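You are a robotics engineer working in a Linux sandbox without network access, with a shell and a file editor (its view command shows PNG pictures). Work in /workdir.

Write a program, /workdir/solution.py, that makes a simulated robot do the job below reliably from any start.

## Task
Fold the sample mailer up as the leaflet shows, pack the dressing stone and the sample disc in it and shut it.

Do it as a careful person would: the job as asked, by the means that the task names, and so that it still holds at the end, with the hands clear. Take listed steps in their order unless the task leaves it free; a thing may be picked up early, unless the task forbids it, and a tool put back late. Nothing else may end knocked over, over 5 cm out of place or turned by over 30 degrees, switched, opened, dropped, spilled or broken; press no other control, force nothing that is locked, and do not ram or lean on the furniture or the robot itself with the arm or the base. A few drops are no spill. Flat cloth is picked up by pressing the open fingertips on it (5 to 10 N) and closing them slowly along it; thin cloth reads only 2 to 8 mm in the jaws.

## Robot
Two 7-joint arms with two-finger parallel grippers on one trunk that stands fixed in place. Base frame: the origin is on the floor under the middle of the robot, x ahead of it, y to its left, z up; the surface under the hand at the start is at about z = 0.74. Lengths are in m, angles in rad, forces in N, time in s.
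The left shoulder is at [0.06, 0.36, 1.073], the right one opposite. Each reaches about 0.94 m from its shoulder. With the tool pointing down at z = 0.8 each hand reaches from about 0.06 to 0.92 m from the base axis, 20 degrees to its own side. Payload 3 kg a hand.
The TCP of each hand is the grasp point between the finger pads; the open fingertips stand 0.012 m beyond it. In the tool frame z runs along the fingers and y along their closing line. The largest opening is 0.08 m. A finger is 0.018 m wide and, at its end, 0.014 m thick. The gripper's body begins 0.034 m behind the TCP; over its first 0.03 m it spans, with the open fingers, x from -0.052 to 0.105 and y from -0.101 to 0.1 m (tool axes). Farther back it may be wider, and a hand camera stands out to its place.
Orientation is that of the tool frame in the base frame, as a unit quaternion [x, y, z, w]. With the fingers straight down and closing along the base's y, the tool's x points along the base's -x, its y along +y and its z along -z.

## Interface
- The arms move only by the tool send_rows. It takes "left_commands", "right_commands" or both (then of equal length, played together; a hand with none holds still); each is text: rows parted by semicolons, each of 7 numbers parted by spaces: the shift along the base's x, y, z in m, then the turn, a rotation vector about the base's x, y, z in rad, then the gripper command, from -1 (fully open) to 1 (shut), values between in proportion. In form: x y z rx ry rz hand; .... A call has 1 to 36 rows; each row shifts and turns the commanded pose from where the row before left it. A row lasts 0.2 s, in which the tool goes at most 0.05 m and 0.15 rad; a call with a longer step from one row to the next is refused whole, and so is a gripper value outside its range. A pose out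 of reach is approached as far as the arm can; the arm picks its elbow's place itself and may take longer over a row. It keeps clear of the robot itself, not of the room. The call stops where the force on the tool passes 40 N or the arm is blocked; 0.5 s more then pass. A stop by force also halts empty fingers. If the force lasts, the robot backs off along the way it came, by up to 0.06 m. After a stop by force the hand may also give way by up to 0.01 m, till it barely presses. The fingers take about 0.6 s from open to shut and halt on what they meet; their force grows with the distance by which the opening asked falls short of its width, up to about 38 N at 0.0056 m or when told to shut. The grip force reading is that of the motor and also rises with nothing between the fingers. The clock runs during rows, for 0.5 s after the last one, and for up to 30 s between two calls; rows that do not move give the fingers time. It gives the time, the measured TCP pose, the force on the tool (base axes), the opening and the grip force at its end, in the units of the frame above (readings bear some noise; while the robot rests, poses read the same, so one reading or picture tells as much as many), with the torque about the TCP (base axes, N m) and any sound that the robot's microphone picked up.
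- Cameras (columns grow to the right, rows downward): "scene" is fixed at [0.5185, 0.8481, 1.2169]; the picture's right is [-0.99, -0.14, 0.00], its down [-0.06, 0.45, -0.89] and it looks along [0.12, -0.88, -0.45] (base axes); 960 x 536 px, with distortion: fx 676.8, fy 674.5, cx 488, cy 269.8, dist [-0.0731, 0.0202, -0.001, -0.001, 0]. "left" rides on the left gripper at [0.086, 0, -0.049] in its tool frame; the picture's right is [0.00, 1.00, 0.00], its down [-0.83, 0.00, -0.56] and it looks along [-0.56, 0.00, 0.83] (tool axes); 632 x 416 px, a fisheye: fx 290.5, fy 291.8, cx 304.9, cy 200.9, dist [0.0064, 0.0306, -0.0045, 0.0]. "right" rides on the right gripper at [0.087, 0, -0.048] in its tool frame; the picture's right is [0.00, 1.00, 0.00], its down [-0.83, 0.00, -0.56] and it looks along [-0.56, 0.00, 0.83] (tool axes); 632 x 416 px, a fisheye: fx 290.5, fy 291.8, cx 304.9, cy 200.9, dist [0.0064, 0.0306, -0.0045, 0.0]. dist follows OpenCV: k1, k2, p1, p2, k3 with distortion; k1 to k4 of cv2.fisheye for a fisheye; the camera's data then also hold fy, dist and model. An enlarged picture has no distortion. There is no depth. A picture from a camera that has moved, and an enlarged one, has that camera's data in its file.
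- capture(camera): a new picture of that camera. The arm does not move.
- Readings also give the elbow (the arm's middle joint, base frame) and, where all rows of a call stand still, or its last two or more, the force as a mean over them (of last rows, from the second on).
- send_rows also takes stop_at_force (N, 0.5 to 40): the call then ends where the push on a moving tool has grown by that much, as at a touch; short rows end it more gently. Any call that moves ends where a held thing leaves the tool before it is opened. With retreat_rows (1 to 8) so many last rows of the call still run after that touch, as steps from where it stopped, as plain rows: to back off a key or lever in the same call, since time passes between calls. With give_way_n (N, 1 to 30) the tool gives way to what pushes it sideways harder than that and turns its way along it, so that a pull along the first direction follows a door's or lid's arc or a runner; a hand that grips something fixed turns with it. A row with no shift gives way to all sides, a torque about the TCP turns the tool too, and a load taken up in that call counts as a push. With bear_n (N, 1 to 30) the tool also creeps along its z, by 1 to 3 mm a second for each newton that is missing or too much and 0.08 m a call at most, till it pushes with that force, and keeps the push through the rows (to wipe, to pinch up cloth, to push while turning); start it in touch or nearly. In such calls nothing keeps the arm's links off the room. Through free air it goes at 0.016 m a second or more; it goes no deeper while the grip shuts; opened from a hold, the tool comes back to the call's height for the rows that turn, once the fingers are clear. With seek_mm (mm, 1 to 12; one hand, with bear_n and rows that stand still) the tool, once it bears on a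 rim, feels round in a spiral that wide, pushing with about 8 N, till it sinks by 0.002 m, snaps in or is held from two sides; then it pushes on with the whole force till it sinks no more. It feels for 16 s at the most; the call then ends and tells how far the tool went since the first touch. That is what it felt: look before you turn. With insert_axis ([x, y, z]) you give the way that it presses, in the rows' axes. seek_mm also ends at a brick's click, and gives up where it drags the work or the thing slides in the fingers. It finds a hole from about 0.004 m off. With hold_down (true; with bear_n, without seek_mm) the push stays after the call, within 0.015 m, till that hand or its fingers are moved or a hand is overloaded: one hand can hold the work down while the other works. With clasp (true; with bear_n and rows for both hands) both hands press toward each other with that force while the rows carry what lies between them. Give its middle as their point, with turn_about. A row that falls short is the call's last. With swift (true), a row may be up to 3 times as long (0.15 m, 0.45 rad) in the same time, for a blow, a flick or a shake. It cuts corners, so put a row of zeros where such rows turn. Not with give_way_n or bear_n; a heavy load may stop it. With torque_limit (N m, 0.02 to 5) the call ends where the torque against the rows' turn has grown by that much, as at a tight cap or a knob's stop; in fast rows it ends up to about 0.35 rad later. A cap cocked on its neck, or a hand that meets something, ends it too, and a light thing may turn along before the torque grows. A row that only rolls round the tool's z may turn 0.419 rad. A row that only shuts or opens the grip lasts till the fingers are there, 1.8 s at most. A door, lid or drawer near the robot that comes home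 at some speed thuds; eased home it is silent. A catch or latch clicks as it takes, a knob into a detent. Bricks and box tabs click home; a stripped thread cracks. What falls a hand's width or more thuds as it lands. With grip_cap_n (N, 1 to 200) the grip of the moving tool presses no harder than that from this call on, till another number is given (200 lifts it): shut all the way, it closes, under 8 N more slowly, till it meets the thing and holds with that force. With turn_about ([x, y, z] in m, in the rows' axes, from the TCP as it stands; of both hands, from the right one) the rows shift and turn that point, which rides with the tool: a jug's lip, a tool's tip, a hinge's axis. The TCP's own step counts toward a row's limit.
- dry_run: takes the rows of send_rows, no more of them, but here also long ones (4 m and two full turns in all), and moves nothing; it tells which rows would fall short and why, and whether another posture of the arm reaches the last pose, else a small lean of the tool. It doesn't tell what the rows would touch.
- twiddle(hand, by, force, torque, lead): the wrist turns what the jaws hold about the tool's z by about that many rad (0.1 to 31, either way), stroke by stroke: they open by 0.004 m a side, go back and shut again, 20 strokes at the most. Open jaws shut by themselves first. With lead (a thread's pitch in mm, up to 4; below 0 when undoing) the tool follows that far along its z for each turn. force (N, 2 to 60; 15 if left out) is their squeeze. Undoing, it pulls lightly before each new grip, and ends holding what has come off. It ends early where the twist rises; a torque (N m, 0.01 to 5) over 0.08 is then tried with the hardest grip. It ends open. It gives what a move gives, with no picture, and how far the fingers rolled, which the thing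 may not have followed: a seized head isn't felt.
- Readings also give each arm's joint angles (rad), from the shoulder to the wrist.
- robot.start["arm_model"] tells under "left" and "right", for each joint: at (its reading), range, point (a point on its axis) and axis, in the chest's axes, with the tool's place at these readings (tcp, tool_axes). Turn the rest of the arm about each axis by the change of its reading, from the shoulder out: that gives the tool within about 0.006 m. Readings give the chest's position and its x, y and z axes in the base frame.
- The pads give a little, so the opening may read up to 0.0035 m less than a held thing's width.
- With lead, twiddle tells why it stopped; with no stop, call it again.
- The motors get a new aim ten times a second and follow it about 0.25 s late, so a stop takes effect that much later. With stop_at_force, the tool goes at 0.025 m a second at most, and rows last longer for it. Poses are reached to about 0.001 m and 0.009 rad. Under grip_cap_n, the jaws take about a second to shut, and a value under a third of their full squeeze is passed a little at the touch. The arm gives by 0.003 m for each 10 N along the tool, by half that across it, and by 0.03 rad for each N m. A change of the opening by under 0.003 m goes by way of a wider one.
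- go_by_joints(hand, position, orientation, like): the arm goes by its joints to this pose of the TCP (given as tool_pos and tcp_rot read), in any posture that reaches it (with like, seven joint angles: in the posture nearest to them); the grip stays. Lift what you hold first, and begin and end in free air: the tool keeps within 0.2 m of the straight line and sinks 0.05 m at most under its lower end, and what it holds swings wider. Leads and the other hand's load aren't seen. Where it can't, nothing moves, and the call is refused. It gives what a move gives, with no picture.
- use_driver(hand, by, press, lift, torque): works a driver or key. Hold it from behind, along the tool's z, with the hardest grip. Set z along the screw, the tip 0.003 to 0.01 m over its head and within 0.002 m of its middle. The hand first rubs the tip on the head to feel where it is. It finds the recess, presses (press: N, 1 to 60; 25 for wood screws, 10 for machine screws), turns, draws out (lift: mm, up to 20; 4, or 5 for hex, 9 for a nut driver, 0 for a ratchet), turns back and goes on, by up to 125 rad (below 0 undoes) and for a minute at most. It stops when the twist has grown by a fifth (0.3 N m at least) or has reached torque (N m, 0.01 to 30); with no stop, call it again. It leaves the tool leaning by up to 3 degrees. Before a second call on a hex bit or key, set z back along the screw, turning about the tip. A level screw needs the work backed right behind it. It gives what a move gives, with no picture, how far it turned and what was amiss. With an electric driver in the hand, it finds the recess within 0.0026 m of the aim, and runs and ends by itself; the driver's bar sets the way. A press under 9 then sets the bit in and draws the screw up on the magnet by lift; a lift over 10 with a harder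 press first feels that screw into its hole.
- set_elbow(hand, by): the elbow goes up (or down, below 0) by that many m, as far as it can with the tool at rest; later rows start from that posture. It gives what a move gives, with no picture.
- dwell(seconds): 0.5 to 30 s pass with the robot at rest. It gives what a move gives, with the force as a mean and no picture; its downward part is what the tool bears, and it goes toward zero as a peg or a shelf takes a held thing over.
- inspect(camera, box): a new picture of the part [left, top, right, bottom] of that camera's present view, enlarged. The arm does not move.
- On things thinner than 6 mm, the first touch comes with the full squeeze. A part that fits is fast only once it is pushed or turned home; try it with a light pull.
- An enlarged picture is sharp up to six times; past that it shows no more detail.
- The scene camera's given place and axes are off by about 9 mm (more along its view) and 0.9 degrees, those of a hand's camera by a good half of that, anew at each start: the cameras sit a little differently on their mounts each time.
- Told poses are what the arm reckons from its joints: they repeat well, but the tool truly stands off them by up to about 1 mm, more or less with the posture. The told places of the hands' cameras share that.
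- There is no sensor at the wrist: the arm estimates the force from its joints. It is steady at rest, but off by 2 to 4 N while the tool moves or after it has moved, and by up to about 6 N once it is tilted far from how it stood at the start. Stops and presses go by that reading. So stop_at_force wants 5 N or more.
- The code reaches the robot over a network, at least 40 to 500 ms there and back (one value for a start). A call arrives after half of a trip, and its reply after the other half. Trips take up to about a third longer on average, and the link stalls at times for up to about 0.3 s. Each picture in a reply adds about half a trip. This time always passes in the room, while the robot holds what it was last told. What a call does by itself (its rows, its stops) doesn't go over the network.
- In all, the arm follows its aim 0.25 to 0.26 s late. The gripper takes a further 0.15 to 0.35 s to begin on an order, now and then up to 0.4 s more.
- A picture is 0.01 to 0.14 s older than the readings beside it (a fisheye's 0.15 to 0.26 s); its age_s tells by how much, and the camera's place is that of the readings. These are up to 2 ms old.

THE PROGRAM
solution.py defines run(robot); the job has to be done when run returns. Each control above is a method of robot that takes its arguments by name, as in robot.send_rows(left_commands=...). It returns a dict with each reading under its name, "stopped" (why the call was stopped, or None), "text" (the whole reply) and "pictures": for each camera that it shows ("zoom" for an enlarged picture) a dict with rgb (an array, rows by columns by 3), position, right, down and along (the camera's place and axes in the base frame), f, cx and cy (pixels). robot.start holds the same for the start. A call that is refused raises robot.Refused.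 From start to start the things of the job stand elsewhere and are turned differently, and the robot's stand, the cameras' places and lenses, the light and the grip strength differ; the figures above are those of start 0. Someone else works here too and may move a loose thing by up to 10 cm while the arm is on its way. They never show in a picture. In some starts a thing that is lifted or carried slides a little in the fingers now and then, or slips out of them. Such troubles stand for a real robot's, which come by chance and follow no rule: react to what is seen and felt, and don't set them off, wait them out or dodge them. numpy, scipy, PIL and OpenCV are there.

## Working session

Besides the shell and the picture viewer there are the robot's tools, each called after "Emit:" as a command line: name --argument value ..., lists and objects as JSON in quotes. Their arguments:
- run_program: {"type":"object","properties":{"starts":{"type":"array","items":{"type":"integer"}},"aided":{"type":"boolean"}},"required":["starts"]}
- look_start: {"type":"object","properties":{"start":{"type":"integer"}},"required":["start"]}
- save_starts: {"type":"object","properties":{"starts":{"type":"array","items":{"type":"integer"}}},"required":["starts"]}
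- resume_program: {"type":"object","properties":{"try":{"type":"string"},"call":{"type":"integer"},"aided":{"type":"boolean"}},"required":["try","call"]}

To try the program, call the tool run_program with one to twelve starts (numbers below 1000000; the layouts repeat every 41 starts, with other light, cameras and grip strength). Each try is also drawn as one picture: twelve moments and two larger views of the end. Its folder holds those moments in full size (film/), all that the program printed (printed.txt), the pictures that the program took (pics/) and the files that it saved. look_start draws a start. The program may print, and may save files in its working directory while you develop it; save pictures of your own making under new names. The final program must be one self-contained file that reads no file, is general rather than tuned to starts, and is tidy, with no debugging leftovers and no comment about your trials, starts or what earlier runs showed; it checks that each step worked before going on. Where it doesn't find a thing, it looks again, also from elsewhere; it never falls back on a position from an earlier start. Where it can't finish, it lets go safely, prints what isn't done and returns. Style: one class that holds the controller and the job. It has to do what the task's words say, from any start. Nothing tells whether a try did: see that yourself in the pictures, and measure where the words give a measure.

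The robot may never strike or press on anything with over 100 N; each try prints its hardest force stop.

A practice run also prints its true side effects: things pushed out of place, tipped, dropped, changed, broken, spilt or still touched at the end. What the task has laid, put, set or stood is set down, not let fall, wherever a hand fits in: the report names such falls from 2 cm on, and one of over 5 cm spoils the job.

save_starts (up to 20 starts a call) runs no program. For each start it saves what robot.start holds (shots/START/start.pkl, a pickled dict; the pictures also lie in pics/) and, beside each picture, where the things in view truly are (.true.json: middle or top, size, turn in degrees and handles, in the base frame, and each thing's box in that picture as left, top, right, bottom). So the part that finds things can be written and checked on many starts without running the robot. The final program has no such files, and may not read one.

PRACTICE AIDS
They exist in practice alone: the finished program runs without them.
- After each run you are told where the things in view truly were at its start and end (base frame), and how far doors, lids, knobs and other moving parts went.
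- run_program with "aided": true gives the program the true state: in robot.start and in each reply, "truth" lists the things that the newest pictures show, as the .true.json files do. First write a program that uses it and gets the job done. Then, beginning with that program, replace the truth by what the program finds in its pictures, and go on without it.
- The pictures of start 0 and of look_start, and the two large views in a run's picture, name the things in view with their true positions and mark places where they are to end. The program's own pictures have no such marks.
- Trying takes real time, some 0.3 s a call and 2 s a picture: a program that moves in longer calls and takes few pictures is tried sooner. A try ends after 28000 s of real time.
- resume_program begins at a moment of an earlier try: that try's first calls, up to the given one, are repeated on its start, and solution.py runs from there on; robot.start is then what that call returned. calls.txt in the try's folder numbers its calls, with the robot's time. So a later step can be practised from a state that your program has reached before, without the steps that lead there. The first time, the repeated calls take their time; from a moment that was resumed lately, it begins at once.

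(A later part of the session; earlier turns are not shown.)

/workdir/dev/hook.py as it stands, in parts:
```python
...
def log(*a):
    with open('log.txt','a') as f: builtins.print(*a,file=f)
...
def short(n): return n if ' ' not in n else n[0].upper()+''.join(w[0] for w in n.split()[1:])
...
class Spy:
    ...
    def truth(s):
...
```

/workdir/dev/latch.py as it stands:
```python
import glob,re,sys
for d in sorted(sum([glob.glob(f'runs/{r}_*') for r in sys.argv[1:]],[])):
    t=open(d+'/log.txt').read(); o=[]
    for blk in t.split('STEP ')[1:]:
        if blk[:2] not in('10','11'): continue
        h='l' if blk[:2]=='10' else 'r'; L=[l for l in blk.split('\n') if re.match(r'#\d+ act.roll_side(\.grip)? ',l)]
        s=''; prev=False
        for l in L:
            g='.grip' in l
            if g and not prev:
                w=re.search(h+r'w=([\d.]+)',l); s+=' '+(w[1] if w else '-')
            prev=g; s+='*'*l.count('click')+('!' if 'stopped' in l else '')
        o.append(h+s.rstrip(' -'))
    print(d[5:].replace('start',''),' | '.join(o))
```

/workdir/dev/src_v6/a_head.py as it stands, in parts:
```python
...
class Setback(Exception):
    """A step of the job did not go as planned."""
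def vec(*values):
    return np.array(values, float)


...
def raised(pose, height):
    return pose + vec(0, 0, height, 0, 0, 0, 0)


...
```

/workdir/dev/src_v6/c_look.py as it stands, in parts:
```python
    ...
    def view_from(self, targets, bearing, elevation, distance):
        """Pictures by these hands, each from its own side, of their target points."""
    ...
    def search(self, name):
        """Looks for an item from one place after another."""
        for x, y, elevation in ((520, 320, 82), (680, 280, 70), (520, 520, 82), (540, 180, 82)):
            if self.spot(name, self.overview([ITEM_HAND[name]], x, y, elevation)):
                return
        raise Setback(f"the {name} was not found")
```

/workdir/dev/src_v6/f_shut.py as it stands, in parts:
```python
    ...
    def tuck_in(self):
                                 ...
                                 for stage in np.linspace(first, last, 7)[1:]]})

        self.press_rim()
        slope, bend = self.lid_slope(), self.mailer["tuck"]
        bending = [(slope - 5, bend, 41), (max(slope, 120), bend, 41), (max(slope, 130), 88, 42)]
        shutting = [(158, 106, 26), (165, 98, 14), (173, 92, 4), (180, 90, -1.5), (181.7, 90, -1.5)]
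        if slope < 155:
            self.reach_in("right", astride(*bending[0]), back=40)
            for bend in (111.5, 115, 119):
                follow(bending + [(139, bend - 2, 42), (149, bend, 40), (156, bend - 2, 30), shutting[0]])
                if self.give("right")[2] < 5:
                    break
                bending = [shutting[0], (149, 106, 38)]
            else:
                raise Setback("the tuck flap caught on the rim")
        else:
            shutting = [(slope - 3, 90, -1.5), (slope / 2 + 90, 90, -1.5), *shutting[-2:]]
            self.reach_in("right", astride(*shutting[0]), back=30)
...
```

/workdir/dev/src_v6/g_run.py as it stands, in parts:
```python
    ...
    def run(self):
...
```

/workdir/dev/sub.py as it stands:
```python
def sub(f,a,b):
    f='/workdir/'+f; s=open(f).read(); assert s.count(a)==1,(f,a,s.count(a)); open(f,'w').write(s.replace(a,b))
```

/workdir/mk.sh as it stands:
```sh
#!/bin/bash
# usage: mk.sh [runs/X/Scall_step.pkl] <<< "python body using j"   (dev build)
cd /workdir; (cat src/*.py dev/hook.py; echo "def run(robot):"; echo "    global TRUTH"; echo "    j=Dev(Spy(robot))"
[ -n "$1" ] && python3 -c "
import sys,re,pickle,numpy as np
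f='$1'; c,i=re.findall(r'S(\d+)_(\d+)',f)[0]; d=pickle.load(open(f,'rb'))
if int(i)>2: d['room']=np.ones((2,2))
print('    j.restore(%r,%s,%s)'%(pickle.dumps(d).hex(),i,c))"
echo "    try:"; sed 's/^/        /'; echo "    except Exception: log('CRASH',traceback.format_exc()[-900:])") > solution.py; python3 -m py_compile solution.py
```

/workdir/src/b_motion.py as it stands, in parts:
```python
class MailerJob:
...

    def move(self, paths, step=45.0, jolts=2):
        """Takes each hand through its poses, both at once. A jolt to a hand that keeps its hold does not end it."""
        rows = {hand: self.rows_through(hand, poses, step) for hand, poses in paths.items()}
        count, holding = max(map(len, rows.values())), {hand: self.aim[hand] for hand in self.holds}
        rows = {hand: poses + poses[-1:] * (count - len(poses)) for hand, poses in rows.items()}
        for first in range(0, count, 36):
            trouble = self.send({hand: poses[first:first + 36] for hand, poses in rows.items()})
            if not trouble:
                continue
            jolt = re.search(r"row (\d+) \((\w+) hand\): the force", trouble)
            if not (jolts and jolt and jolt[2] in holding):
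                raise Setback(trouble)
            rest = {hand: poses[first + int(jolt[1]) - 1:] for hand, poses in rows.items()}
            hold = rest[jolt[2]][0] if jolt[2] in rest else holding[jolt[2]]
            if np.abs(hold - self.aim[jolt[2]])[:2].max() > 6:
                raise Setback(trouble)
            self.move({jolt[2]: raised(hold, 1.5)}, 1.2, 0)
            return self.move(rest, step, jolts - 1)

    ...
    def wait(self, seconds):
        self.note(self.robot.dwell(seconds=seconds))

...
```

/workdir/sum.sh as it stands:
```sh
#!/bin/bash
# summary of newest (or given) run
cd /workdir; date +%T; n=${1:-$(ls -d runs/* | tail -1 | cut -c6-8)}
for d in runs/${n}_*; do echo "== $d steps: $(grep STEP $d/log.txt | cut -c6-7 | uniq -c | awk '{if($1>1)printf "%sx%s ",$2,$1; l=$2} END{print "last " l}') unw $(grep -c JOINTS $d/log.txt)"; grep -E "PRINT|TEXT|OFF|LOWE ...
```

```bash
cd /workdir; cat runs/075_start177/log.txt | cut -c1-200 | sed -E 's/ +/ /g'
```

```text
truth {'tuck': 64.2, 'Lt': 86.2, 'Lw': 94.5, 'Lo': 89.6, 'lid': 18.0, 'Rw': 93.6, 'front': 90.0, 'back': 91.2, 'Rt': 81.2, 'Ri': 98.0, 'Ro': 89.6, 'floor': 0.0, 'x': 562.9, 'y': -1.1, 'yaw': -91.8}
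meas [540.9 94.4 78.2 89.4 0.6 50.4 0. ] [574.1 0.4 170.7 -91.3 27.5 -0.8 51.9] [-0.9, 0.0, 19.4] [0.9, -1.2, -1.1]
ideal [541. 95.8 76.7 88.2 1.6 50. 0. ] [578.7 -1.6 171.4 -91.8 29.2 -0.9 52. ]
#382 t=884 tuck=64 Lt=86 Lw=94 Lo=90 lid=29 Rw=94 front=90 back=91 Rt=81 Ri=98 Ro=90 d=[2.5 0.2] 0.1 |l e=[-0. 0.1 0. ] F=[ 1 1 18]
 [120. 64. 41.] slope 120.2 tuck 64.2 tip v -54.1 z 148.7 front 90.0 [-0.6 0.4 0.4]
#383 t=886 tuck=87 lid=39 d=[2.6 0.1] -0.0 |l e=[-0. 0.1 0. ] F=[ 0 1 19]
 [130. 88. 42.] slope 130.1 tuck 86.7 tip v -58.2 z 109.9 front 90.0 [0.2 0.3 0.5]
#384 t=888 tuck=110 Lw=96 lid=47 d=[2.6 0.2] -0.0 |l e=[-0. 0.1 0. ] F=[ 1 0 19]
 [139. 111.5 42. ] slope 138.0 tuck 109.6 tip v -45.7 z 82.2 front 90.0 [-0.3 0.5 1.3]
#385 t=889 lid=50 d=[2.6 0.3] 0.0 |l e=[-0. 0.1 0. ] F=[ 1 0 19]
 [142.3 112.2 41.7] slope 141.5 tuck 110.1 tip v -46.3 z 76.0 front 90.0 [-0.6 0.3 0.9]
#386 t=890 Lw=98 lid=53 d=[2.5 0.3] 0.0 |l e=[-0. 0.2 0. ] F=[ 0 -1 20]
 [145.7 112.8 41.3] slope 144.6 tuck 110.9 tip v -46.2 z 70.4 front 90.0 [-0.3 0.3 0.9]
#387 t=891 lid=56 d=[2.5 0.2] 0.0 |l e=[-0.1 0.2 0. ] F=[ 0 -1 19]
 [149. 113.5 41. ] slope 147.6 tuck 111.1 tip v -46.3 z 65.2 front 90.0 [-0.7 0.1 1.5]
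#388 t=892 tuck=112 Lw=100 d=[2.4 0.3] 0.1 |l e=[-0. 0.2 0. ] F=[-1 0 19]
 [150.7 113.5 40.3] slope 149.1 tuck 111.6 tip v -45.8 z 62.5 front 90.0 [-0.4 0.3 1.1]
#389 t=893 lid=59 d=[2.4 0.4] 0.0 |l e=[-0.1 0.2 0. ] F=[ 0 0 20]
 [152.3 113.5 39.7] slope 150.4 tuck 111.5 tip v -46.0 z 60.3 front 90.0 [0. 0.2 1.5]
#390 t=894 Lw=102 d=[2.5 0.3] 0.1 |l e=[-0.1 0.2 0. ] F=[ 0 -1 20]
 [154. 113.5 39. ] slope 151.9 tuck 111.3 tip v -46.1 z 57.8 front 90.0 [-0.5 0.4 2. ]
#391 t=896 tuck=109 lid=62 d=[2.5 0.4] 0.0 |l e=[-0.1 0.2 0. ] F=[-1 -1 20]
 [155.3 111. 34.7] slope 153.0 tuck 108.8 tip v -48.3 z 56.1 front 90.0 [-0.3 0.6 1.9]
#392 t=897 tuck=106 Lw=104 d=[2.5 0.4] 0.1 |l e=[-0.1 0.2 0. ] F=[ 0 0 20]
 [156.7 108.5 30.3] slope 154.1 tuck 105.8 tip v -51.0 z 54.6 front 90.0 [-0.1 0.6 2.1]
#393 t=898 d=[2.5 0.4] 0.1 TEXT ['stopped in row 2 (right hand): the held thing left the tool; the commanded pose is now the measured one']
CRASH Traceback (most recent call last):
 File "solution.py", line 1473, in run
 j.move({'right':[astride(*s) for s in part]}); rep(part[-1])
 ~~~~~~^^^^^^^^^^^^^^^^^^^^^^^^^^^^^^^^^^^^^^^
 File "solution.py", line 488, in move
 raise Setback(trouble)
<run_path>.Setback: stopped in row 2 (right hand): the held thing left the tool; the commanded pose is now the measured one
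```

```bash
cd /workdir && python3 - <<'E'
exec(open('dev/sub.py').read())
sub('src/b_motion.py','''        """Takes each hand through its poses, both at once. A jolt to a hand that keeps its hold does not end it."""
''','''        """Takes each hand through its poses, both at once.

        It goes on after a jolt to a hand that keeps its hold, and after open fingers have parted from the card.
        """
''')
sub('src/b_motion.py','''            jolt = re.search(r"row (\\d+) \\((\\w+) hand\\): the force", trouble)
            if not (jolts and jolt and jolt[2] in holding):
                raise Setback(trouble)
            rest = {hand: poses[first + int(jolt[1]) - 1:] for hand, poses in rows.items()}
            hold = rest[jolt[2]][0] if jolt[2] in rest else holding[jolt[2]]
            if np.abs(hold - self.aim[jolt[2]])[:2].max() > 6:
                raise Setback(trouble)
            self.move({jolt[2]: raised(hold, 1.5)}, 1.2, 0)
            return self.move(rest, step, jolts - 1)
''','''            stop = re.search(r"row (\\d+) \\((\\w+) hand\\): the (force|held thing)", trouble)
            if not (restarts and stop):
                raise Setback(trouble)
            row, stopped, cause = stop.groups()
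            rest = {hand: poses[first + int(row) - 1:] for hand, poses in rows.items()}
            if cause == "force" and stopped in holding:
                hold = rest[stopped][0] if stopped in rest else holding[stopped]
                if np.abs(hold - self.aim[stopped])[:2].max() > 6:
                    raise Setback(trouble)
                self.move({stopped: raised(hold, 1.5)}, 1.2, 0)
            elif cause == "force" or self.aim[stopped][6] == 0:
                raise Setback(trouble)
            return self.move(rest, step, restarts - 1)
''')
sub('src/b_motion.py','step=45.0, jolts=2','step=45.0, restarts=2')
sub('src/f_shut.py','for bend in (111.5, 115, 119):','for bend in (113.5, 116, 119):')
sub('src/f_shut.py','(149, bend, 40), (156, bend - 2, 30), shutting[0]]','(149, bend, 41), (154, bend, 39), shutting[0]]')
E
grep -n "jolts" src/*
./mk.sh <<'E'
j.limit=4; j.run()
E
```

```text
(no output)
```

Emit:
run_program --starts '[187,61,140,177,188,189]' --aided true

```text
start 187: the program ran to its end; ended at 848 s after 400 calls; force stops 0; side effects: none; picture: runs/076_start187/film.png
truly, at the start (base frame, m): sample mailer middle [0.503, -0.196, 0.741], turned 6.0 degrees; dressing stone middle [0.552, -0.452, 0.748], turned 147.0 degrees; sample mailer inside top [0.503, -0.192, 0.743], turned 6.0 degrees; sample disc middle [0.61, 0.074, 0.748], turned -94.0 degrees; sample mailer right lid wing middle [0.589, -0.018, 0.741], turned to 0.0 degrees (shut 90.0, open 0.0); sample mailer tuck flap middle [0.476, 0.049, 0.741], turned to -0.0 degrees (shut 90.0, open 0.0); sample mailer lid middle [0.485, -0.029, 0.741], turned to -0.0 degrees (shut 90.0, open 0.0); sample mailer left front ear middle [0.399, -0.291,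 0.741], turned to -0.0 degrees (shut 90.0, open 0.0); sample mailer right back ear middle [0.607, -0.101, 0.741], turned to 0.0 degrees (shut 90.0, open 0.0); sample mailer front wall middle [0.512, -0.279, 0.741], turned to 0.0 degrees (shut 90.0, open 0.0); sample mailer back wall middle [0.494, -0.112, 0.741], turned to -0.0 degrees (shut 90.0, open 0.0); sample mailer left outer wall middle [0.38, -0.209, 0.741], turned to -0.0 degrees (shut 90.0, open 0.0); sample mailer left wall top middle [0.346, -0.213, 0.741], turned to -0.0 degrees (shut 90.0, open 0.0); sample mailer left inner wall middle [0.313, -0.217, 0.741], turned to -0.0 degrees (shut 90.0, open 0.0); sample mailer left lid wing middle [0.381, -0.04, 0.741], turned to 0.0 degrees (shut 90.0, open 0.0); sample mailer right outer wall middle [0.626, -0.182, 0.741], turned to -0.0 degrees (shut 90.0, open 0.0)
truly, at the end (base frame, m): sample mailer left wall top middle [0.452, 0.09, 0.803], turned to 87.2 degrees (shut 90.0, open 0.0); sample mailer right wall top middle [0.447, -0.09, 0.803], turned to 82.5 degrees (shut 90.0, open 0.0); sample mailer left outer wall middle [0.452, 0.093, 0.772], turned to 89.5 degrees (shut 90.0, open 0.0); sample mailer right outer wall middle [0.447, -0.094, 0.772], turned to 89.6 degrees (shut 90.0, open 0.0); sample mailer left lid wing middle [0.451, 0.08, 0.78], turned to 94.8 degrees (shut 90.0, open 0.0); sample mailer right lid wing middle [0.447, -0.081, 0.78], turned to 92.9 degrees (shut 90.0, open 0.0); sample mailer left inner wall middle [0.451, 0.086, 0.773], turned to 92.1 degrees (shut 90.0, open 0.0); sample mailer right inner wall middle [0.447, -0.086, 0.773], turned to 96.8 degrees (shut 90.0, open 0.0); sample mailer lid middle [0.449,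 0.0, 0.802], turned to 89.3 degrees (shut 90.0, open 0.0); sample mailer back wall middle [0.503, -0.001, 0.772], turned to 91.2 degrees (shut 90.0, open 0.0); sample mailer tuck flap middle [0.398, 0.001, 0.774], turned to 90.3 degrees (shut 90.0, open 0.0); sample mailer front wall middle [0.395, 0.001, 0.772], turned to 89.2 degrees (shut 90.0, open 0.0)
truly, parts that move: sample mailer right lid wing turns from 90 (shut) to 0 (open) degrees: 0 at the start, 0 to 158.9 on the way, 92.9 at the end; sample mailer tuck flap turns from 90 (shut) to 0 (open) degrees: -0 at the start, -0 to 111.5 on the way, 90.3 at the end; sample mailer lid turns from 90 (shut) to 0 (open) degrees: -0 at the start, -109 to 89.3 on the way, 89.3 at the end; sample mailer left front ear turns from 90 (shut) to 0 (open) degrees: -0 at the start, -24.3 to 160.9 on the way, 89.5 at the end; sample mailer right back ear turns from 90 (shut) to 0 (open) degrees: 0 at the start, -35.7 to 159.9 on the way, 89.5 at the end; sample mailer front wall turns from 90 (shut) to 0 (open) degrees: 0 at the start, -4.1 to 146.8 on the way, 89.2 at the end; sample mailer back wall turns from 90 (shut) to 0 (open) degrees: -0 at the start, -0 to 150 on the way, 91.2 at the end; sample mailer left outer wall turns from 90 (shut) to 0 (open) degrees: -0 at the start, -0.7 to 90.5 on the way, 89.5 at the end

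start 61: the program ran to its end; ended at 902 s after 406 calls; force stops 0; side effects: none; picture: runs/076_start61/film.png
truly, at the start (base frame, m): sample mailer middle [0.523, -0.043, 0.741], turned 4.0 degrees; dressing stone middle [0.5, -0.365, 0.748], turned 9.0 degrees; sample mailer inside top [0.522, -0.039, 0.743], turned 4.0 degrees; sample disc middle [0.657, 0.27, 0.748], turned -13.0 degrees; sample mailer right lid wing middle [0.616, 0.131, 0.741], turned to 0.0 degrees (shut 90.0, open 0.0); sample mailer tuck flap middle [0.507, 0.203, 0.741], turned to -0.0 degrees (shut 90.0, open 0.0); sample mailer lid middle [0.512, 0.124, 0.741], turned to -0.0 degrees (shut 90.0, open 0.0); sample mailer right back ear middle [0.631, 0.047, 0.741], turned to 0.0 degrees (shut 90.0, open 0.0); sample mailer back wall middle [0.517, 0.041, 0.741], turned to -0.0 degrees (shut 90.0, open 0.0); sample mailer left front ear middle [0.414, -0.133, 0.741], turned to -0.0 degrees (shut 90.0, open 0.0); sample mailer front wall middle [0.528, -0.127, 0.741], turned to 0.0 degrees (shut 90.0, open 0.0); sample mailer left lid wing middle [0.408, 0.118, 0.741], turned to 0.0 degrees (shut 90.0, open 0.0); sample mailer right wall top middle [0.68, -0.033, 0.741], turned to 0.0 degrees (shut 90.0, open 0.0); sample mailer right outer wall middle [0.646, -0.036, 0.741], turned to -0.0 degrees (shut 90.0, open 0.0); sample mailer right inner wall middle [0.713, -0.031, 0.741], turned to 0.0 degrees (shut 90.0, open 0.0); sample mailer left outer wall middle [0.399, -0.051, 0.741], turned to -0.0 degrees (shut 90.0, open 0.0)
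truly, at the end (base frame, m): sample mailer right wall top middle [0.522, -0.091, 0.803], turned to 81.2 degrees (shut 90.0, open 0.0); sample mailer left wall top middle [0.528, 0.09, 0.803], turned to 83.0 degrees (shut 90.0, open 0.0); sample mailer right outer wall middle [0.522, -0.094, 0.772], turned to 89.6 degrees (shut 90.0, open 0.0); sample mailer left outer wall middle [0.528, 0.093, 0.772], turned to 89.6 degrees (shut 90.0, open 0.0); sample mailer right lid wing middle [0.522, -0.081, 0.78], turned to 94.9 degrees (shut 90.0, open 0.0); sample mailer right inner wall middle [0.522, -0.087, 0.774], turned to 98.1 degrees (shut 90.0, open 0.0); sample mailer left lid wing middle [0.528, 0.079, 0.78], turned to 95.3 degrees (shut 90.0, open 0.0); sample mailer left inner wall middle [0.528, 0.086, 0.773], turned to 96.3 degrees (shut 90.0, open 0.0); sample mailer lid middle [0.525, -0.001, 0.802], turned to 89.1 degrees (shut 90.0, open 0.0); sample mailer tuck flap middle [0.474, 0.001, 0.775], turned to 90.6 degrees (shut 90.0, open 0.0); sample mailer front wall middle [0.471, 0.001, 0.772], turned to 89.3 degrees (shut 90.0, open 0.0); sample mailer back wall middle [0.578, -0.002, 0.772], turned to 91.1 degrees (shut 90.0, open 0.0)
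truly, parts that move: sample mailer right lid wing turns from 90 (shut) to 0 (open) degrees: 0 at the start, 0 to 162.1 on the way, 94.9 at the end; sample mailer tuck flap turns from 90 (shut) to 0 (open) degrees: -0 at the start, -0 to 111.7 on the way, 90.6 at the end; sample mailer lid turns from 90 (shut) to 0 (open) degrees: -0 at the start, -108.2 to 89.1 on the way, 89.1 at the end; sample mailer right back ear turns from 90 (shut) to 0 (open) degrees: 0 at the start, -30.2 to 159.8 on the way, 89.5 at the end; sample mailer back wall turns from 90 (shut) to 0 (open) degrees: -0 at the start, -0 to 148.7 on the way, 91.1 at the end; sample mailer left front ear turns from 90 (shut) to 0 (open) degrees: -0 at the start, -25.7 to 161.3 on the way, 89.5 at the end; sample mailer front wall turns from 90 (shut) to 0 (open) degrees: 0 at the start, -3.7 to 147.3 on the way, 89.3 at the end; sample mailer left lid wing turns from 90 (shut) to 0 (open) degrees: 0 at the start, 0 to 162.8 on the way, 95.3 at the end

start 140: the program ran to its end; ended at 872 s after 393 calls; force stops 0; side effects: none; picture: runs/076_start140/film.png
truly, at the start (base frame, m): sample mailer middle [0.508, 0.0, 0.741], turned 60.0 degrees; dressing stone middle [0.475, -0.441, 0.748], turned 137.0 degrees; sample mailer inside top [0.505, 0.002, 0.743], turned 60.0 degrees; sample disc middle [0.493, 0.384, 0.748], turned -154.0 degrees; sample mailer left front ear middle [0.522, -0.14, 0.741], turned to -0.0 degrees (shut 90.0, open 0.0); sample mailer left inner wall middle [0.411, -0.165, 0.741], turned to 0.0 degrees (shut 90.0, open 0.0); sample mailer left wall top middle [0.428, -0.136, 0.741], turned to 0.0 degrees (shut 90.0, open 0.0); sample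 mailer right inner wall middle [0.605, 0.164, 0.741], turned to 0.0 degrees (shut 90.0, open 0.0); sample mailer right wall top middle [0.588, 0.136, 0.741], turned to 0.0 degrees (shut 90.0, open 0.0); sample mailer left outer wall middle [0.445, -0.107, 0.741], turned to -0.0 degrees (shut 90.0, open 0.0); sample mailer right back ear middle [0.494, 0.14, 0.741], turned to 0.0 degrees (shut 90.0, open 0.0); sample mailer right outer wall middle [0.571, 0.107, 0.741], turned to -0.0 degrees (shut 90.0, open 0.0); sample mailer front wall middle [0.581, -0.043, 0.741], turned to 0.0 degrees (shut 90.0, open 0.0); sample mailer right lid wing middle [0.416, 0.175, 0.741], turned to 0.0 degrees (shut 90.0, open 0.0); sample mailer right front ear middle [0.637, 0.056, 0.741], turned to -0.0 degrees (shut 90.0, open 0.0); sample mailer back wall middle [0.435, 0.043, 0.741], turned to -0.0 degrees (shut 90.0, open 0.0)
truly, at the end (base frame, m): sample mailer right wall top middle [0.456, -0.091, 0.803], turned to 80.3 degrees (shut 90.0, open 0.0); sample mailer left wall top middle [0.461, 0.089, 0.803], turned to 81.6 degrees (shut 90.0, open 0.0); sample mailer right outer wall middle [0.456, -0.095, 0.772], turned to 89.6 degrees (shut 90.0, open 0.0); sample mailer left outer wall middle [0.461, 0.092, 0.772], turned to 89.6 degrees (shut 90.0, open 0.0); sample mailer right lid wing middle [0.457, -0.081, 0.78], turned to 95.3 degrees (shut 90.0, open 0.0); sample mailer right inner wall middle [0.457, -0.088, 0.774], turned to 99.0 degrees (shut 90.0, open 0.0); sample mailer left lid wing middle [0.46, 0.078, 0.78], turned to 96.0 degrees (shut 90.0, open 0.0); sample mailer left inner wall middle [0.46, 0.085, 0.774], turned to 97.7 degrees (shut 90.0, open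 0.0); sample mailer lid middle [0.459, -0.001, 0.802], turned to 89.0 degrees (shut 90.0, open 0.0); sample mailer tuck flap middle [0.407, 0.0, 0.775], turned to 90.6 degrees (shut 90.0, open 0.0); sample mailer front wall middle [0.404, 0.0, 0.772], turned to 89.3 degrees (shut 90.0, open 0.0)
truly, parts that move: sample mailer left front ear turns from 90 (shut) to 0 (open) degrees: -0 at the start, -25.5 to 160.5 on the way, 89.5 at the end; sample mailer left inner wall turns from 90 (shut) to 0 (open) degrees: 0 at the start, -0.1 to 103.4 on the way, 97.7 at the end; sample mailer left wall top turns from 90 (shut) to 0 (open) degrees: 0 at the start, -0.2 to 98.6 on the way, 81.6 at the end; sample mailer right inner wall turns from 90 (shut) to 0 (open) degrees: 0 at the start, 0 to 109.7 on the way, 99 at the end; sample mailer right wall top turns from 90 (shut) to 0 (open) degrees: 0 at the start, 0 to 98.3 on the way, 80.3 at the end; sample mailer left outer wall turns from 90 (shut) to 0 (open) degrees: -0 at the start, -0.6 to 90.5 on the way, 89.6 at the end; sample mailer right back ear turns from 90 (shut) to 0 (open) degrees: 0 at the start, -36.5 to 162 on the way, 89.5 at the end; sample mailer right outer wall turns from 90 (shut) to 0 (open) degrees: -0 at the start, -0 to 90.5 on the way, 89.6 at the end

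start 177: the program ran to its end; ended at 939 s after 402 calls; force stops 0; side effects: none; picture: runs/076_start177/film.png
truly, at the start (base frame, m): sample mailer middle [0.63, -0.123, 0.741], turned -29.0 degrees; dressing stone middle [0.6, -0.431, 0.748], turned -21.0 degrees; sample mailer inside top [0.632, -0.119, 0.743], turned -29.0 degrees; sample disc middle [0.575, 0.126, 0.748], turned -160.0 degrees; sample mailer left lid wing middle [0.619, 0.075, 0.741], turned to 0.0 degrees (shut 90.0, open 0.0); sample mailer left back ear middle [0.57, 0.005, 0.741], turned to 0.0 degrees (shut 90.0, open 0.0); sample mailer left inner wall middle [0.462, -0.031, 0.741], turned to 0.0 degrees (shut 90.0, open 0.0); sample mailer left wall top middle [0.492, -0.047, 0.741], turned to 0.0 degrees (shut 90.0, open 0.0); sample mailer left outer wall middle [0.521, -0.063, 0.741], turned to -0.0 degrees (shut 90.0, open 0.0); sample mailer lid middle [0.71, 0.024, 0.741], turned to -0.0 degrees (shut 90.0, open 0.0); sample mailer back wall middle [0.671, -0.048, 0.741], turned to -0.0 degrees (shut 90.0, open 0.0); sample mailer tuck flap middle [0.748, 0.094, 0.741], turned to -0.0 degrees (shut 90.0, open 0.0); sample mailer left front ear middle [0.491, -0.141, 0.741], turned to -0.0 degrees (shut 90.0, open 0.0); sample mailer front wall middle [0.59, -0.196, 0.741], turned to 0.0 degrees (shut 90.0, open 0.0); sample mailer right lid wing middle [0.802, -0.025, 0.741], turned to 0.0 degrees (shut 90.0, open 0.0); sample mailer right front ear middle [0.69, -0.25, 0.741], turned to -0.0 degrees (shut 90.0, open 0.0)
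truly, at the end (base frame, m): sample mailer right wall top middle [0.558, -0.093, 0.803], turned to 82.7 degrees (shut 90.0, open 0.0); sample mailer left wall top middle [0.563, 0.087, 0.803], turned to 82.3 degrees (shut 90.0, open 0.0); sample mailer right outer wall middle [0.558, -0.096, 0.772], turned to 89.6 degrees (shut 90.0, open 0.0); sample mailer right lid wing middle [0.558, -0.083, 0.78], turned to 94.4 degrees (shut 90.0, open 0.0); sample mailer right inner wall middle [0.558, -0.089, 0.773], turned to 96.5 degrees (shut 90.0, open 0.0); sample mailer left outer wall middle [0.563, 0.091, 0.772], turned to 89.6 degrees (shut 90.0, open 0.0); sample mailer left lid wing middle [0.562, 0.077, 0.78], turned to 95.9 degrees (shut 90.0, open 0.0); sample mailer lid middle [0.561, -0.003, 0.802], turned to 89.3 degrees (shut 90.0, open 0.0); sample mailer tuck flap middle [0.509, -0.001, 0.774], turned to 90.4 degrees (shut 90.0, open 0.0); sample mailer front wall middle [0.506, -0.001, 0.772], turned to 89.1 degrees (shut 90.0, open 0.0); sample mailer back wall middle [0.614, -0.004, 0.772], turned to 91.3 degrees (shut 90.0, open 0.0)
truly, parts that move: sample mailer left lid wing turns from 90 (shut) to 0 (open) degrees: 0 at the start, 0 to 163.4 on the way, 95.9 at the end; sample mailer left back ear turns from 90 (shut) to 0 (open) degrees: 0 at the start, -34.8 to 161.9 on the way, 89.5 at the end; sample mailer left inner wall turns from 90 (shut) to 0 (open) degrees: 0 at the start, 0 to 104.6 on the way, 97 at the end; sample mailer left wall top turns from 90 (shut) to 0 (open) degrees: 0 at the start, -0.3 to 98.7 on the way, 82.3 at the end; sample mailer left outer wall turns from 90 (shut) to 0 (open) degrees: -0 at the start, -0.6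 to 90.6 on the way, 89.6 at the end; sample mailer lid turns from 90 (shut) to 0 (open) degrees: -0 at the start, -108.7 to 89.3 on the way, 89.3 at the end; sample mailer back wall turns from 90 (shut) to 0 (open) degrees: -0 at the start, -0 to 149.8 on the way, 91.3 at the end; sample mailer tuck flap turns from 90 (shut) to 0 (open) degrees: -0 at the start, -0.3 to 111.7 on the way, 90.4 at the end

start 188: the program ran to its end; ended at 897 s after 416 calls; force stops 0; side effects: none; picture: runs/076_start188/film.png
truly, at the start (base frame, m): sample mailer middle [0.516, -0.016, 0.741], turned -95.0 degrees; dressing stone middle [0.44, -0.402, 0.748], turned -46.0 degrees; sample mailer inside top [0.52, -0.016, 0.743], turned -95.0 degrees; sample disc middle [0.586, 0.317, 0.748], turned -138.0 degrees; sample mailer left inner wall middle [0.533, 0.174, 0.741], turned to 0.0 degrees (shut 90.0, open 0.0); sample mailer right inner wall middle [0.498, -0.206, 0.741], turned to 0.0 degrees (shut 90.0, open 0.0); sample mailer right wall top middle [0.501, -0.173, 0.741], turned to 0.0 degrees (shut 90.0, open 0.0); sample mailer left wall top middle [0.53, 0.141, 0.741], turned to 0.0 degrees (shut 90.0, open 0.0); sample mailer right back ear middle [0.588, -0.137, 0.741], turned to 0.0 degrees (shut 90.0, open 0.0); sample mailer right outer wall middle [0.504, -0.139, 0.741], turned to -0.0 degrees (shut 90.0, open 0.0); sample mailer left back ear middle [0.609, 0.09, 0.741], turned to 0.0 degrees (shut 90.0, open 0.0); sample mailer left outer wall middle [0.527, 0.108, 0.741], turned to -0.0 degrees (shut 90.0, open 0.0); sample mailer right lid wing middle [0.673, -0.135, 0.741], turned to 0.0 degrees (shut 90.0, open 0.0);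 sample mailer left lid wing middle [0.692, 0.073, 0.741], turned to 0.0 degrees (shut 90.0, open 0.0); sample mailer right front ear middle [0.422, -0.122, 0.741], turned to -0.0 degrees (shut 90.0, open 0.0); sample mailer left front ear middle [0.443, 0.105, 0.741], turned to -0.0 degrees (shut 90.0, open 0.0)
truly, at the end (base frame, m): sample mailer right wall top middle [0.507, -0.092, 0.803], turned to 86.2 degrees (shut 90.0, open 0.0); sample mailer left wall top middle [0.508, 0.088, 0.803], turned to 82.3 degrees (shut 90.0, open 0.0); sample mailer right outer wall middle [0.507, -0.096, 0.772], turned to 89.6 degrees (shut 90.0, open 0.0); sample mailer left outer wall middle [0.508, 0.091, 0.772], turned to 89.6 degrees (shut 90.0, open 0.0); sample mailer right lid wing middle [0.508, -0.083, 0.779], turned to 93.9 degrees (shut 90.0, open 0.0); sample mailer right inner wall middle [0.507, -0.089, 0.773], turned to 93.1 degrees (shut 90.0, open 0.0); sample mailer left inner wall middle [0.508, 0.084, 0.773], turned to 97.0 degrees (shut 90.0, open 0.0); sample mailer lid middle [0.508, -0.002, 0.801], turned to 90.8 degrees (shut 90.0, open 0.0); sample mailer tuck flap middle [0.456, -0.002, 0.773], turned to 88.8 degrees (shut 90.0, open 0.0); sample mailer front wall middle [0.453, -0.002, 0.772], turned to 89.6 degrees (shut 90.0, open 0.0)
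truly, parts that move: sample mailer left inner wall turns from 90 (shut) to 0 (open) degrees: 0 at the start, 0 to 109.2 on the way, 97 at the end; sample mailer right inner wall turns from 90 (shut) to 0 (open) degrees: 0 at the start, 0 to 110.2 on the way, 93.1 at the end; sample mailer right wall top turns from 90 (shut) to 0 (open) degrees: 0 at the start, -0.4 to 98.8 on the way, 86.2 at the end; sample mailer left wall top turns from 90 (shut) to 0 (open) degrees: 0 at the start, 0 to 98.2 on the way, 82.3 at the end; sample mailer right back ear turns from 90 (shut) to 0 (open) degrees: 0 at the start, -30.8 to 159.3 on the way, 89.5 at the end; sample mailer right outer wall turns from 90 (shut) to 0 (open) degrees: -0 at the start, -0.7 to 90.5 on the way, 89.6 at the end; sample mailer left back ear turns from 90 (shut) to 0 (open) degrees: 0 at the start, -30.8 to 158.6 on the way, 89.5 at the end; sample mailer left outer wall turns from 90 (shut) to 0 (open) degrees: -0 at the start, -0 to 90.5 on the way, 89.6 at the end

start 189: the program ran to its end; ended at 921 s after 432 calls; force stops 0; side effects: none; picture: runs/076_start189/film.png
truly, at the start (base frame, m): sample mailer middle [0.516, -0.008, 0.741], turned -112.0 degrees; dressing stone middle [0.503, -0.296, 0.748], turned -9.0 degrees; sample mailer inside top [0.519, -0.009, 0.743], turned -112.0 degrees; sample disc middle [0.495, 0.394, 0.748], turned 19.0 degrees; sample mailer left inner wall middle [0.588, 0.169, 0.741], turned to 0.0 degrees (shut 90.0, open 0.0); sample mailer right lid wing middle [0.631, -0.168, 0.741], turned to 0.0 degrees (shut 90.0, open 0.0); sample mailer left wall top middle [0.575, 0.138, 0.741], turned to 0.0 degrees (shut 90.0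, open 0.0); sample mailer left front ear middle [0.482, 0.129, 0.741], turned to -0.0 degrees (shut 90.0, open 0.0); sample mailer left outer wall middle [0.562, 0.107, 0.741], turned to -0.0 degrees (shut 90.0, open 0.0); sample mailer right back ear middle [0.55, -0.144, 0.741], turned to 0.0 degrees (shut 90.0, open 0.0); sample mailer lid middle [0.671, -0.071, 0.741], turned to -0.0 degrees (shut 90.0, open 0.0); sample mailer tuck flap middle [0.744, -0.101, 0.741], turned to -0.0 degrees (shut 90.0, open 0.0); sample mailer left back ear middle [0.636, 0.066, 0.741], turned to 0.0 degrees (shut 90.0, open 0.0); sample mailer right wall top middle [0.456, -0.154, 0.741], turned to 0.0 degrees (shut 90.0, open 0.0); sample mailer right inner wall middle [0.443, -0.185, 0.741], turned to 0.0 degrees (shut 90.0, open 0.0); sample mailer back wall middle [0.594, -0.04, 0.741], turned to -0.0 degrees (shut 90.0, open 0.0)
truly, at the end (base frame, m): sample mailer left wall top middle [0.532, 0.091, 0.803], turned to 81.2 degrees (shut 90.0, open 0.0); sample mailer right wall top middle [0.527, -0.089, 0.803], turned to 87.6 degrees (shut 90.0, open 0.0); sample mailer left outer wall middle [0.532, 0.095, 0.772], turned to 89.6 degrees (shut 90.0, open 0.0); sample mailer right outer wall middle [0.527, -0.092, 0.772], turned to 89.5 degrees (shut 90.0, open 0.0); sample mailer left lid wing middle [0.532, 0.082, 0.78], turned to 93.2 degrees (shut 90.0, open 0.0); sample mailer left inner wall middle [0.532, 0.088, 0.774], turned to 98.0 degrees (shut 90.0, open 0.0); sample mailer right lid wing middle [0.527, -0.079, 0.78], turned to 94.7 degrees (shut 90.0, open 0.0); sample mailer right inner wall middle [0.527, -0.085, 0.773], turned to 91.7 degrees (shut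 90.0, open 0.0); sample mailer lid middle [0.53, 0.001, 0.802], turned to 89.2 degrees (shut 90.0, open 0.0); sample mailer tuck flap middle [0.478, 0.003, 0.775], turned to 90.4 degrees (shut 90.0, open 0.0); sample mailer front wall middle [0.475, 0.003, 0.772], turned to 89.1 degrees (shut 90.0, open 0.0); sample mailer back wall middle [0.583, 0.0, 0.772], turned to 91.2 degrees (shut 90.0, open 0.0)
truly, parts that move: sample mailer left inner wall turns from 90 (shut) to 0 (open) degrees: 0 at the start, 0 to 101.7 on the way, 98 at the end; sample mailer right lid wing turns from 90 (shut) to 0 (open) degrees: 0 at the start, 0 to 161.9 on the way, 94.7 at the end; sample mailer left wall top turns from 90 (shut) to 0 (open) degrees: 0 at the start, 0 to 98.2 on the way, 81.2 at the end; sample mailer left front ear turns from 90 (shut) to 0 (open) degrees: -0 at the start, -26.5 to 158 on the way, 89.5 at the end; sample mailer left outer wall turns from 90 (shut) to 0 (open) degrees: -0 at the start, -0 to 90.6 on the way, 89.6 at the end; sample mailer right back ear turns from 90 (shut) to 0 (open) degrees: 0 at the start, -32.7 to 157.9 on the way, 89.5 at the end; sample mailer lid turns from 90 (shut) to 0 (open) degrees: -0 at the start, -108.7 to 89.2 on the way, 89.2 at the end; sample mailer tuck flap turns from 90 (shut) to 0 (open) degrees: -0 at the start, -0.9 to 111.3 on the way, 90.4 at the end
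```

```bash
cd /workdir && ./sum.sh; python3 dev/latch.py 076; grep -h "raise_side t=.*[LR]o=[4-9][0-9]" runs/076_*/log.txt | sed -E 's/ d=.*//; s/act.roll_side.raise_side//' | tr '\n' ';'; grep -h "tuck_in.follow" runs/076_*/log.txt | sed -E 's/ +/ /g; s/act.tuck_in.follow t=[0-9]*//; s/\|l e=[^|]*//' | cut -c1-150
```

```text
03:09:05
== runs/076_start140 steps: last 18 unw 4
#114 act.drag.pinch_front t=267 TEXT ['the left wrist leant on something, up to 6 N']
#115 act.drag.pinch_front.pinch.grip t=270 front=90 TEXT ['the left wrist leant on something, up to 10 N']
PRINT The mailer is folded, packed and shut.
== runs/076_start177 steps: last 18 unw 3
PRINT The mailer is folded, packed and shut.
== runs/076_start187 steps: last 18 unw 3
PRINT The mailer is folded, packed and shut.
== runs/076_start188 steps: last 18 unw 3
PRINT The mailer is folded, packed and shut.
== runs/076_start189 steps: 13x2 last 18 unw 1
#283 act.pack t=610 TEXT ['stopped in row 9 (right hand): the held thing left the tool; the commanded pose is now the measured one']
PRINT The mailer is folded, packed and shut.
== runs/076_start61 steps: last 18 unw 3
PRINT The mailer is folded, packed and shut.
076_140 l 9.3** | r 9.0**
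076_177 l 9.0** | r 9.0 9.0 9.0 9.0**
076_187 l 9.0 9.0 9.3** | r 9.3**
076_188 l 16.1 10.2** | r 9.1 11.3 9.2**
076_189 l 9.2** | r 8.9 9.2**
076_61 l 9.1 9.1** | r 9.1**
#196  t=458 Lt=5 Lo=88;#228  t=522 Ro=88;#197  t=484 Li=5 Lt=5 Lo=89;#230  t=552 Ro=87;#198  t=445 Lo=88;#237  t=516 Ro=86;#208  t=474 Lo=89;#247  t=549 Ri=5 Rt=5 Ro=87;#209  t=466 Lo=87;#241  t=528 Ri=4 Ro=89;#208  t=482 Lo=88;#243  t=551 Ro=88;#379  tuck=106 lid=64 d=[1.5 1.4] 0.2 
#382  tuck=91 lid=89 d=[1.6 1.6] 0.2
#388  Lw=105 lid=64 tuck=106 d=[2.1 1.9] -0.3 
#391  lid=89 tuck=91 d=[2. 1.3] -0.3
#386  tuck=106 lid=64 Lw=105 d=[-0.8 1. ] 0.0 
#389  tuck=90 lid=89 d=[-0.9 0.7] 0.2
#402  Lw=102 lid=64 tuck=109 d=[ 2.7 -0.9] -0.8 
#405  lid=90 tuck=89 d=[1.3 0. ] -0.5
#418  lid=67 tuck=105 d=[3.6 1.4] 0.2 
#421  lid=89 tuck=90 d=[3.9 0.8] 0.2
#392  tuck=106 lid=64 d=[2.9 0.5] 0.0 
#395  tuck=91 lid=89 d=[2.6 1.5] -0.0 |r e=[0.1 1. 0.9] F=[-3 0 6]
```

```bash
cd /workdir && grep -h "drag.pinch_front [lr]" runs/076_*/joints.txt runs/068_*/joints.txt runs/063_*/joints.txt | cut -c1-140; grep -E "^#(9[5-9]|1[01][0-9]) " runs/076_start140/joints.txt | grep " l \[" | cut -c1-150; cat dev/arm.py | head -40
```

```text
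#114 act.drag.pinch_front l [441 -49  53 183 -10  -1  50] [ 0.4  0.6  0.4  2.2 -0.8  0.4  1.5]
#115 act.drag.pinch_front l [542 -45  53 178 -10   0  50] [ 0.3  0.7  0.4  1.9 -0.8  0.5  1.2]
#116 act.drag.pinch_front l [441 -55  53 181 -10   0  50] [ 0.4  0.6  0.4  2.2 -0.8  0.4  1.5]
#126 act.drag.pinch_front r [ 493   39   53 -177  -10   -1   50] [ 0.3  0.6  0.4  2.1 -0.8  0.5  1.3]
#126 act.drag.pinch_front r [ 497   41   53 -177  -10    0   50] [-1.5 -0.8  2.3  2.1  1.   0.5  0.1]
#126 act.drag.pinch_front l [492 -49  53 180 -10   0  50] [ 0.4  0.6  0.3  2.1 -0.7  0.4  1.3]
#115 act.drag.pinch_front l [440 -49  53 183   0   0  50] [ 0.4  0.6  0.4  2.2 -0.4  0.5  1.2]
#115 act.drag.pinch_front l [542 -46  53 178   0   0  50] [ 0.2  0.7  0.5  1.9 -0.5  0.7  1. ]
#126 act.drag.pinch_front l [511 -46  53 179   0   0  50] [ 0.5  0.6  0.2  2.  -0.3  0.6  0.9]
#118 act.drag.pinch_front l [439 -55  53 181   0   0  50] [ 0.4  0.6  0.4  2.1 -0.5  0.5  1.2]
#126 act.drag.pinch_front l [534 -45  53 178   0   0  50] [ 0.2  0.7  0.5  1.9 -0.5  0.7  1. ]
#125 act.drag.pinch_front l [458 -41  53 178   0   0  50] [ 0.4  0.6  0.4  2.1 -0.5  0.5  1.1]
#125 act.drag.pinch_front r [ 552   41   53 -178    0    0   50] [ 0.1  0.8  0.6  1.8 -0.7  0.7  1.1]
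#125 act.drag.pinch_front l [491 -48  53 180   0   0  50] [ 0.4  0.6  0.3  2.  -0.3  0.6  1. ]
#129 act.drag.pinch_front l [510 -46  53 177   0   0  50] [ 0.4  0.6  0.3  2.  -0.3  0.6  0.9]
#126 act.drag.pinch_front r [ 500   39   53 -178    0    0   50] [-1.6 -0.8  2.3  2.   0.9  0.8  0.1]
#126 act.drag.pinch_front l [541 -44  53 178   0   0  50] [ 0.2  0.7  0.5  1.9 -0.5  0.7  1. ]
#146 act.drag.pinch_front l [557 -36  53 179   0   0  50] [ 0.2  0.7  0.4  1.8 -0.5  0.7  1. ]
#129 act.drag.pinch_front l [541 -42  53 178   0   0  50] [ 0.4  0.7  0.3  1.9 -0.3  0.6  0.9]
#133 act.drag.pinch_front l [538 -54  53 181   0   0  50] [ 0.3  0.7  0.5  1.8 -0.5  0.7  1.1]
#125 act.drag.pinch_front l [542 -53  53 181   0   0  50] [ 0.5  0.7  0.2  1.9 -0.2  0.6  0.9]
#95 act.raise_back.press_flap.press_on.rest.fly l [500 330 300 135   0   0  80] [ 0.3 -0.3 -0.2  2.5 -0.1  1.  -0.7]
#99 act.raise_back.reach_in.fly l [458 294 118  93  -3  60   0] [ 0.6  0.3 -0.8  2.5  1.4  1.4 -2.8]
#100 act.raise_back.reach_in l [461 256  95  93  -3  60   0] [ 0.6  0.4 -0.7  2.5  1.5  1.3 -2.8]
#101 act.raise_back l [474  28  44  93  -1  23   0] [ 1.2  0.5 -0.5  2.3  1.5  0.5 -2.1]
#102 act.raise_back l [474  24  37  93  -1  20   0] [ 1.2  0.6 -0.5  2.2  1.4  0.5 -2. ]
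#104 act.raise_back l [467 139 189  93  -3  51   0] [ 0.9 -0.  -0.6  2.6  1.4  0.8 -2.4]
#105 act.raise_back l [465 186 227  93  -3  51   0] [ 0.9 -0.2 -0.7  2.6  1.2  0.8 -2.3]
#108 check.look.view_from.fly l [396 170 308 125  -8  11  80] [ 0.4 -0.6  0.1  2.8  0.3  0.8 -0.7]
#113 act.drag.pinch_front.fly l [436 -49  88 183 -10  -1  50] [ 0.3  0.5  0.5  2.2 -0.8  0.5  1.5]
#114 act.drag.pinch_front l [441 -49  53 183 -10  -1  50] [ 0.4  0.6  0.4  2.2 -0.8  0.4  1.5]
#115 act.drag.pinch_front.pinch.grip l [441 -49  53 183 -10  -1   0] [ 0.4  0.6  0.4  2.2 -0.8  0.4  1.5]
#116 act.drag l [401  57  53  90   0  10   0] [-0.3  0.6  0.8  2.5 -1.   0.3 -0.2]
#117 act.drag.release l [400  57  54  90   0  10   0] [-0.3  0.6  0.8  2.5 -1.   0.3 -0.2]
#118 act.drag.release.let_go.grip l [400  57  54  90   0  10  40] [-0.3  0.6  0.8  2.5 -1.   0.3 -0.2]
#119 act.drag.release.let_go l [400  66 118  90   0  10  40] [-0.7  0.4  1.2  2.6 -0.7  0.4 -0.4]
"FK/IK of the arms from the arm model (mm, z from table)"
import pickle,numpy as np,cv2
_m=pickle.load(open('/workdir/shots/16/start.pkl','rb'))['arm_model']
AM={h:{k:np.array(v,float) for k,v in _m[h].items()} for h in('left','right')}
def fk(h,q):
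    m=AM[h]; R=np.eye(3); t=np.array([0,0,333.]); P=[];A=[]
    for p,a,d in zip(m['point']*1000,m['axis'],q-m['at']):
        P.append(R@p+t); A.append(R@a); r=cv2.Rodrigues(a*d)[0]; t=t+R@(p-r@p); R=R@r
    return R@m['tcp']*1000+t,R@m['tool_axes'].T,np.array(P),np.array(A)
def ik(h,p,R,q,q3=0.):
    q=np.array(q,float); q[2]=q3
    for _ in range(40):
        p0,R0,P,A=fk(h,q); e=np.r_[(p-p0)/400,cv2.Rodrigues(R@R0.T)[0][:,0]]
        if abs(e).max()<2e-3: break
        J=np.c_[np.cross(A,p0-P)/400,A].T; J[:,2]=0
        d=J.T@np.linalg.solve(J@J.T+1e-4*np.eye(6),e); q+=d*min(1,0.4/abs(d).max())
    return q,P,A
```

```bash
cd /workdir && ./mk.sh <<'E'
j.wait(0.5); log(j.reading['text'])
log('truth',{short(k):round(float(v),1) for k,v in j.robot.truth().items()})
j.robot.capture(camera='scene')
j.aim['left'][6]=0
j.view_from({'right':vec(430,20,180)},130,15,420)
E
```

```text
(no output)
```

Emit:
resume_program --try "076_start140" --call 115 --aided true

```text
start 140: the program ran to its end; ended at 274 s after 3 calls; force stops 0; side effects: sample box front is still touched; picture: runs/077_start140/film.png
truly, at the start (base frame, m): sample mailer middle [0.508, 0.0, 0.741], turned 60.0 degrees; dressing stone middle [0.475, -0.441, 0.748], turned 137.0 degrees; sample mailer inside top [0.505, 0.002, 0.743], turned 60.0 degrees; sample disc middle [0.493, 0.384, 0.748], turned -154.0 degrees; sample mailer left front ear middle [0.522, -0.14, 0.741], turned to -0.0 degrees (shut 90.0, open 0.0); sample mailer left inner wall middle [0.411, -0.165, 0.741], turned to 0.0 degrees (shut 90.0, open 0.0); sample mailer left wall top middle [0.428, -0.136, 0.741], turned to 0.0 degrees (shut 90.0, open 0.0); sample mailer right inner wall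 middle [0.605, 0.164, 0.741], turned to 0.0 degrees (shut 90.0, open 0.0); sample mailer right wall top middle [0.588, 0.136, 0.741], turned to 0.0 degrees (shut 90.0, open 0.0); sample mailer left outer wall middle [0.445, -0.107, 0.741], turned to -0.0 degrees (shut 90.0, open 0.0); sample mailer right back ear middle [0.494, 0.14, 0.741], turned to 0.0 degrees (shut 90.0, open 0.0); sample mailer right outer wall middle [0.571, 0.107, 0.741], turned to -0.0 degrees (shut 90.0, open 0.0); sample mailer front wall middle [0.581, -0.043, 0.741], turned to 0.0 degrees (shut 90.0, open 0.0); sample mailer right lid wing middle [0.416, 0.175, 0.741], turned to 0.0 degrees (shut 90.0, open 0.0); sample mailer right front ear middle [0.637, 0.056, 0.741], turned to -0.0 degrees (shut 90.0, open 0.0); sample mailer back wall middle [0.435, 0.043, 0.741], turned to -0.0 degrees (shut 90.0, open 0.0)
truly, at the end (base frame, m): sample mailer middle [0.495, 0.009, 0.741], turned 3.0 degrees; dressing stone middle [0.475, -0.441, 0.748], turned 137.0 degrees; sample mailer inside top [0.494, 0.013, 0.743], turned 3.0 degrees; sample disc middle [0.49, 0.458, 0.748], turned -154.0 degrees; sample mailer left front ear middle [0.385, -0.056, 0.771], turned to -11.2 degrees (shut 90.0, open 0.0); sample mailer front wall middle [0.498, -0.044, 0.772], turned to 90.2 degrees (shut 90.0, open 0.0); sample mailer left outer wall middle [0.371, 0.002, 0.742], turned to 0.0 degrees (shut 90.0, open 0.0); sample mailer back wall middle [0.491, 0.065, 0.772], turned to 87.2 degrees (shut 90.0, open 0.0); sample mailer left wall top middle [0.337, 0.0, 0.742], turned to 0.1 degrees (shut 90.0, open 0.0); sample mailer left back ear middle [0.379, 0.066, 0.77], turned to -18.3 degrees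 (shut 90.0, open 0.0); sample mailer left lid wing middle [0.387, 0.062, 0.855], turned to 0.2 degrees (shut 90.0, open 0.0); sample mailer lid middle [0.491, 0.068, 0.855], turned to 0.8 degrees (shut 90.0, open 0.0); sample mailer left inner wall middle [0.304, -0.002, 0.742], turned to -0.0 degrees (shut 90.0, open 0.0); sample mailer right front ear middle [0.611, -0.043, 0.771], turned to -11.2 degrees (shut 90.0, open 0.0); sample mailer tuck flap middle [0.491, 0.071, 0.934], turned to 0.6 degrees (shut 90.0, open 0.0); sample mailer right outer wall middle [0.618, 0.016, 0.742], turned to 0.2 degrees (shut 90.0, open 0.0)
truly, parts that move: sample mailer left front ear turns from 90 (shut) to 0 (open) degrees: -0 at the start, -25.5 to 0.5 on the way, -11.2 at the end; sample mailer left inner wall turns from 90 (shut) to 0 (open) degrees: 0 at the start, -0.1 to 0.1 on the way, -0 at the end; sample mailer left wall top turns from 90 (shut) to 0 (open) degrees: 0 at the start, -0.2 to 0.2 on the way, 0.1 at the end; sample mailer right inner wall turns from 90 (shut) to 0 (open) degrees: 0 at the start, 0 to 0 on the way, -0 at the end; sample mailer right wall top turns from 90 (shut) to 0 (open) degrees: 0 at the start, 0 to 0 on the way, 0 at the end; sample mailer left outer wall turns from 90 (shut) to 0 (open) degrees: -0 at the start, -0.6 to 1.2 on the way, 0 at the end; sample mailer right back ear turns from 90 (shut) to 0 (open) degrees: 0 at the start, -36.5 to 0 on the way, -18.3 at the end; sample mailer right outer wall turns from 90 (shut) to 0 (open) degrees: -0 at the start, -0 to 1.2 on the way, 0.2 at the end
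```

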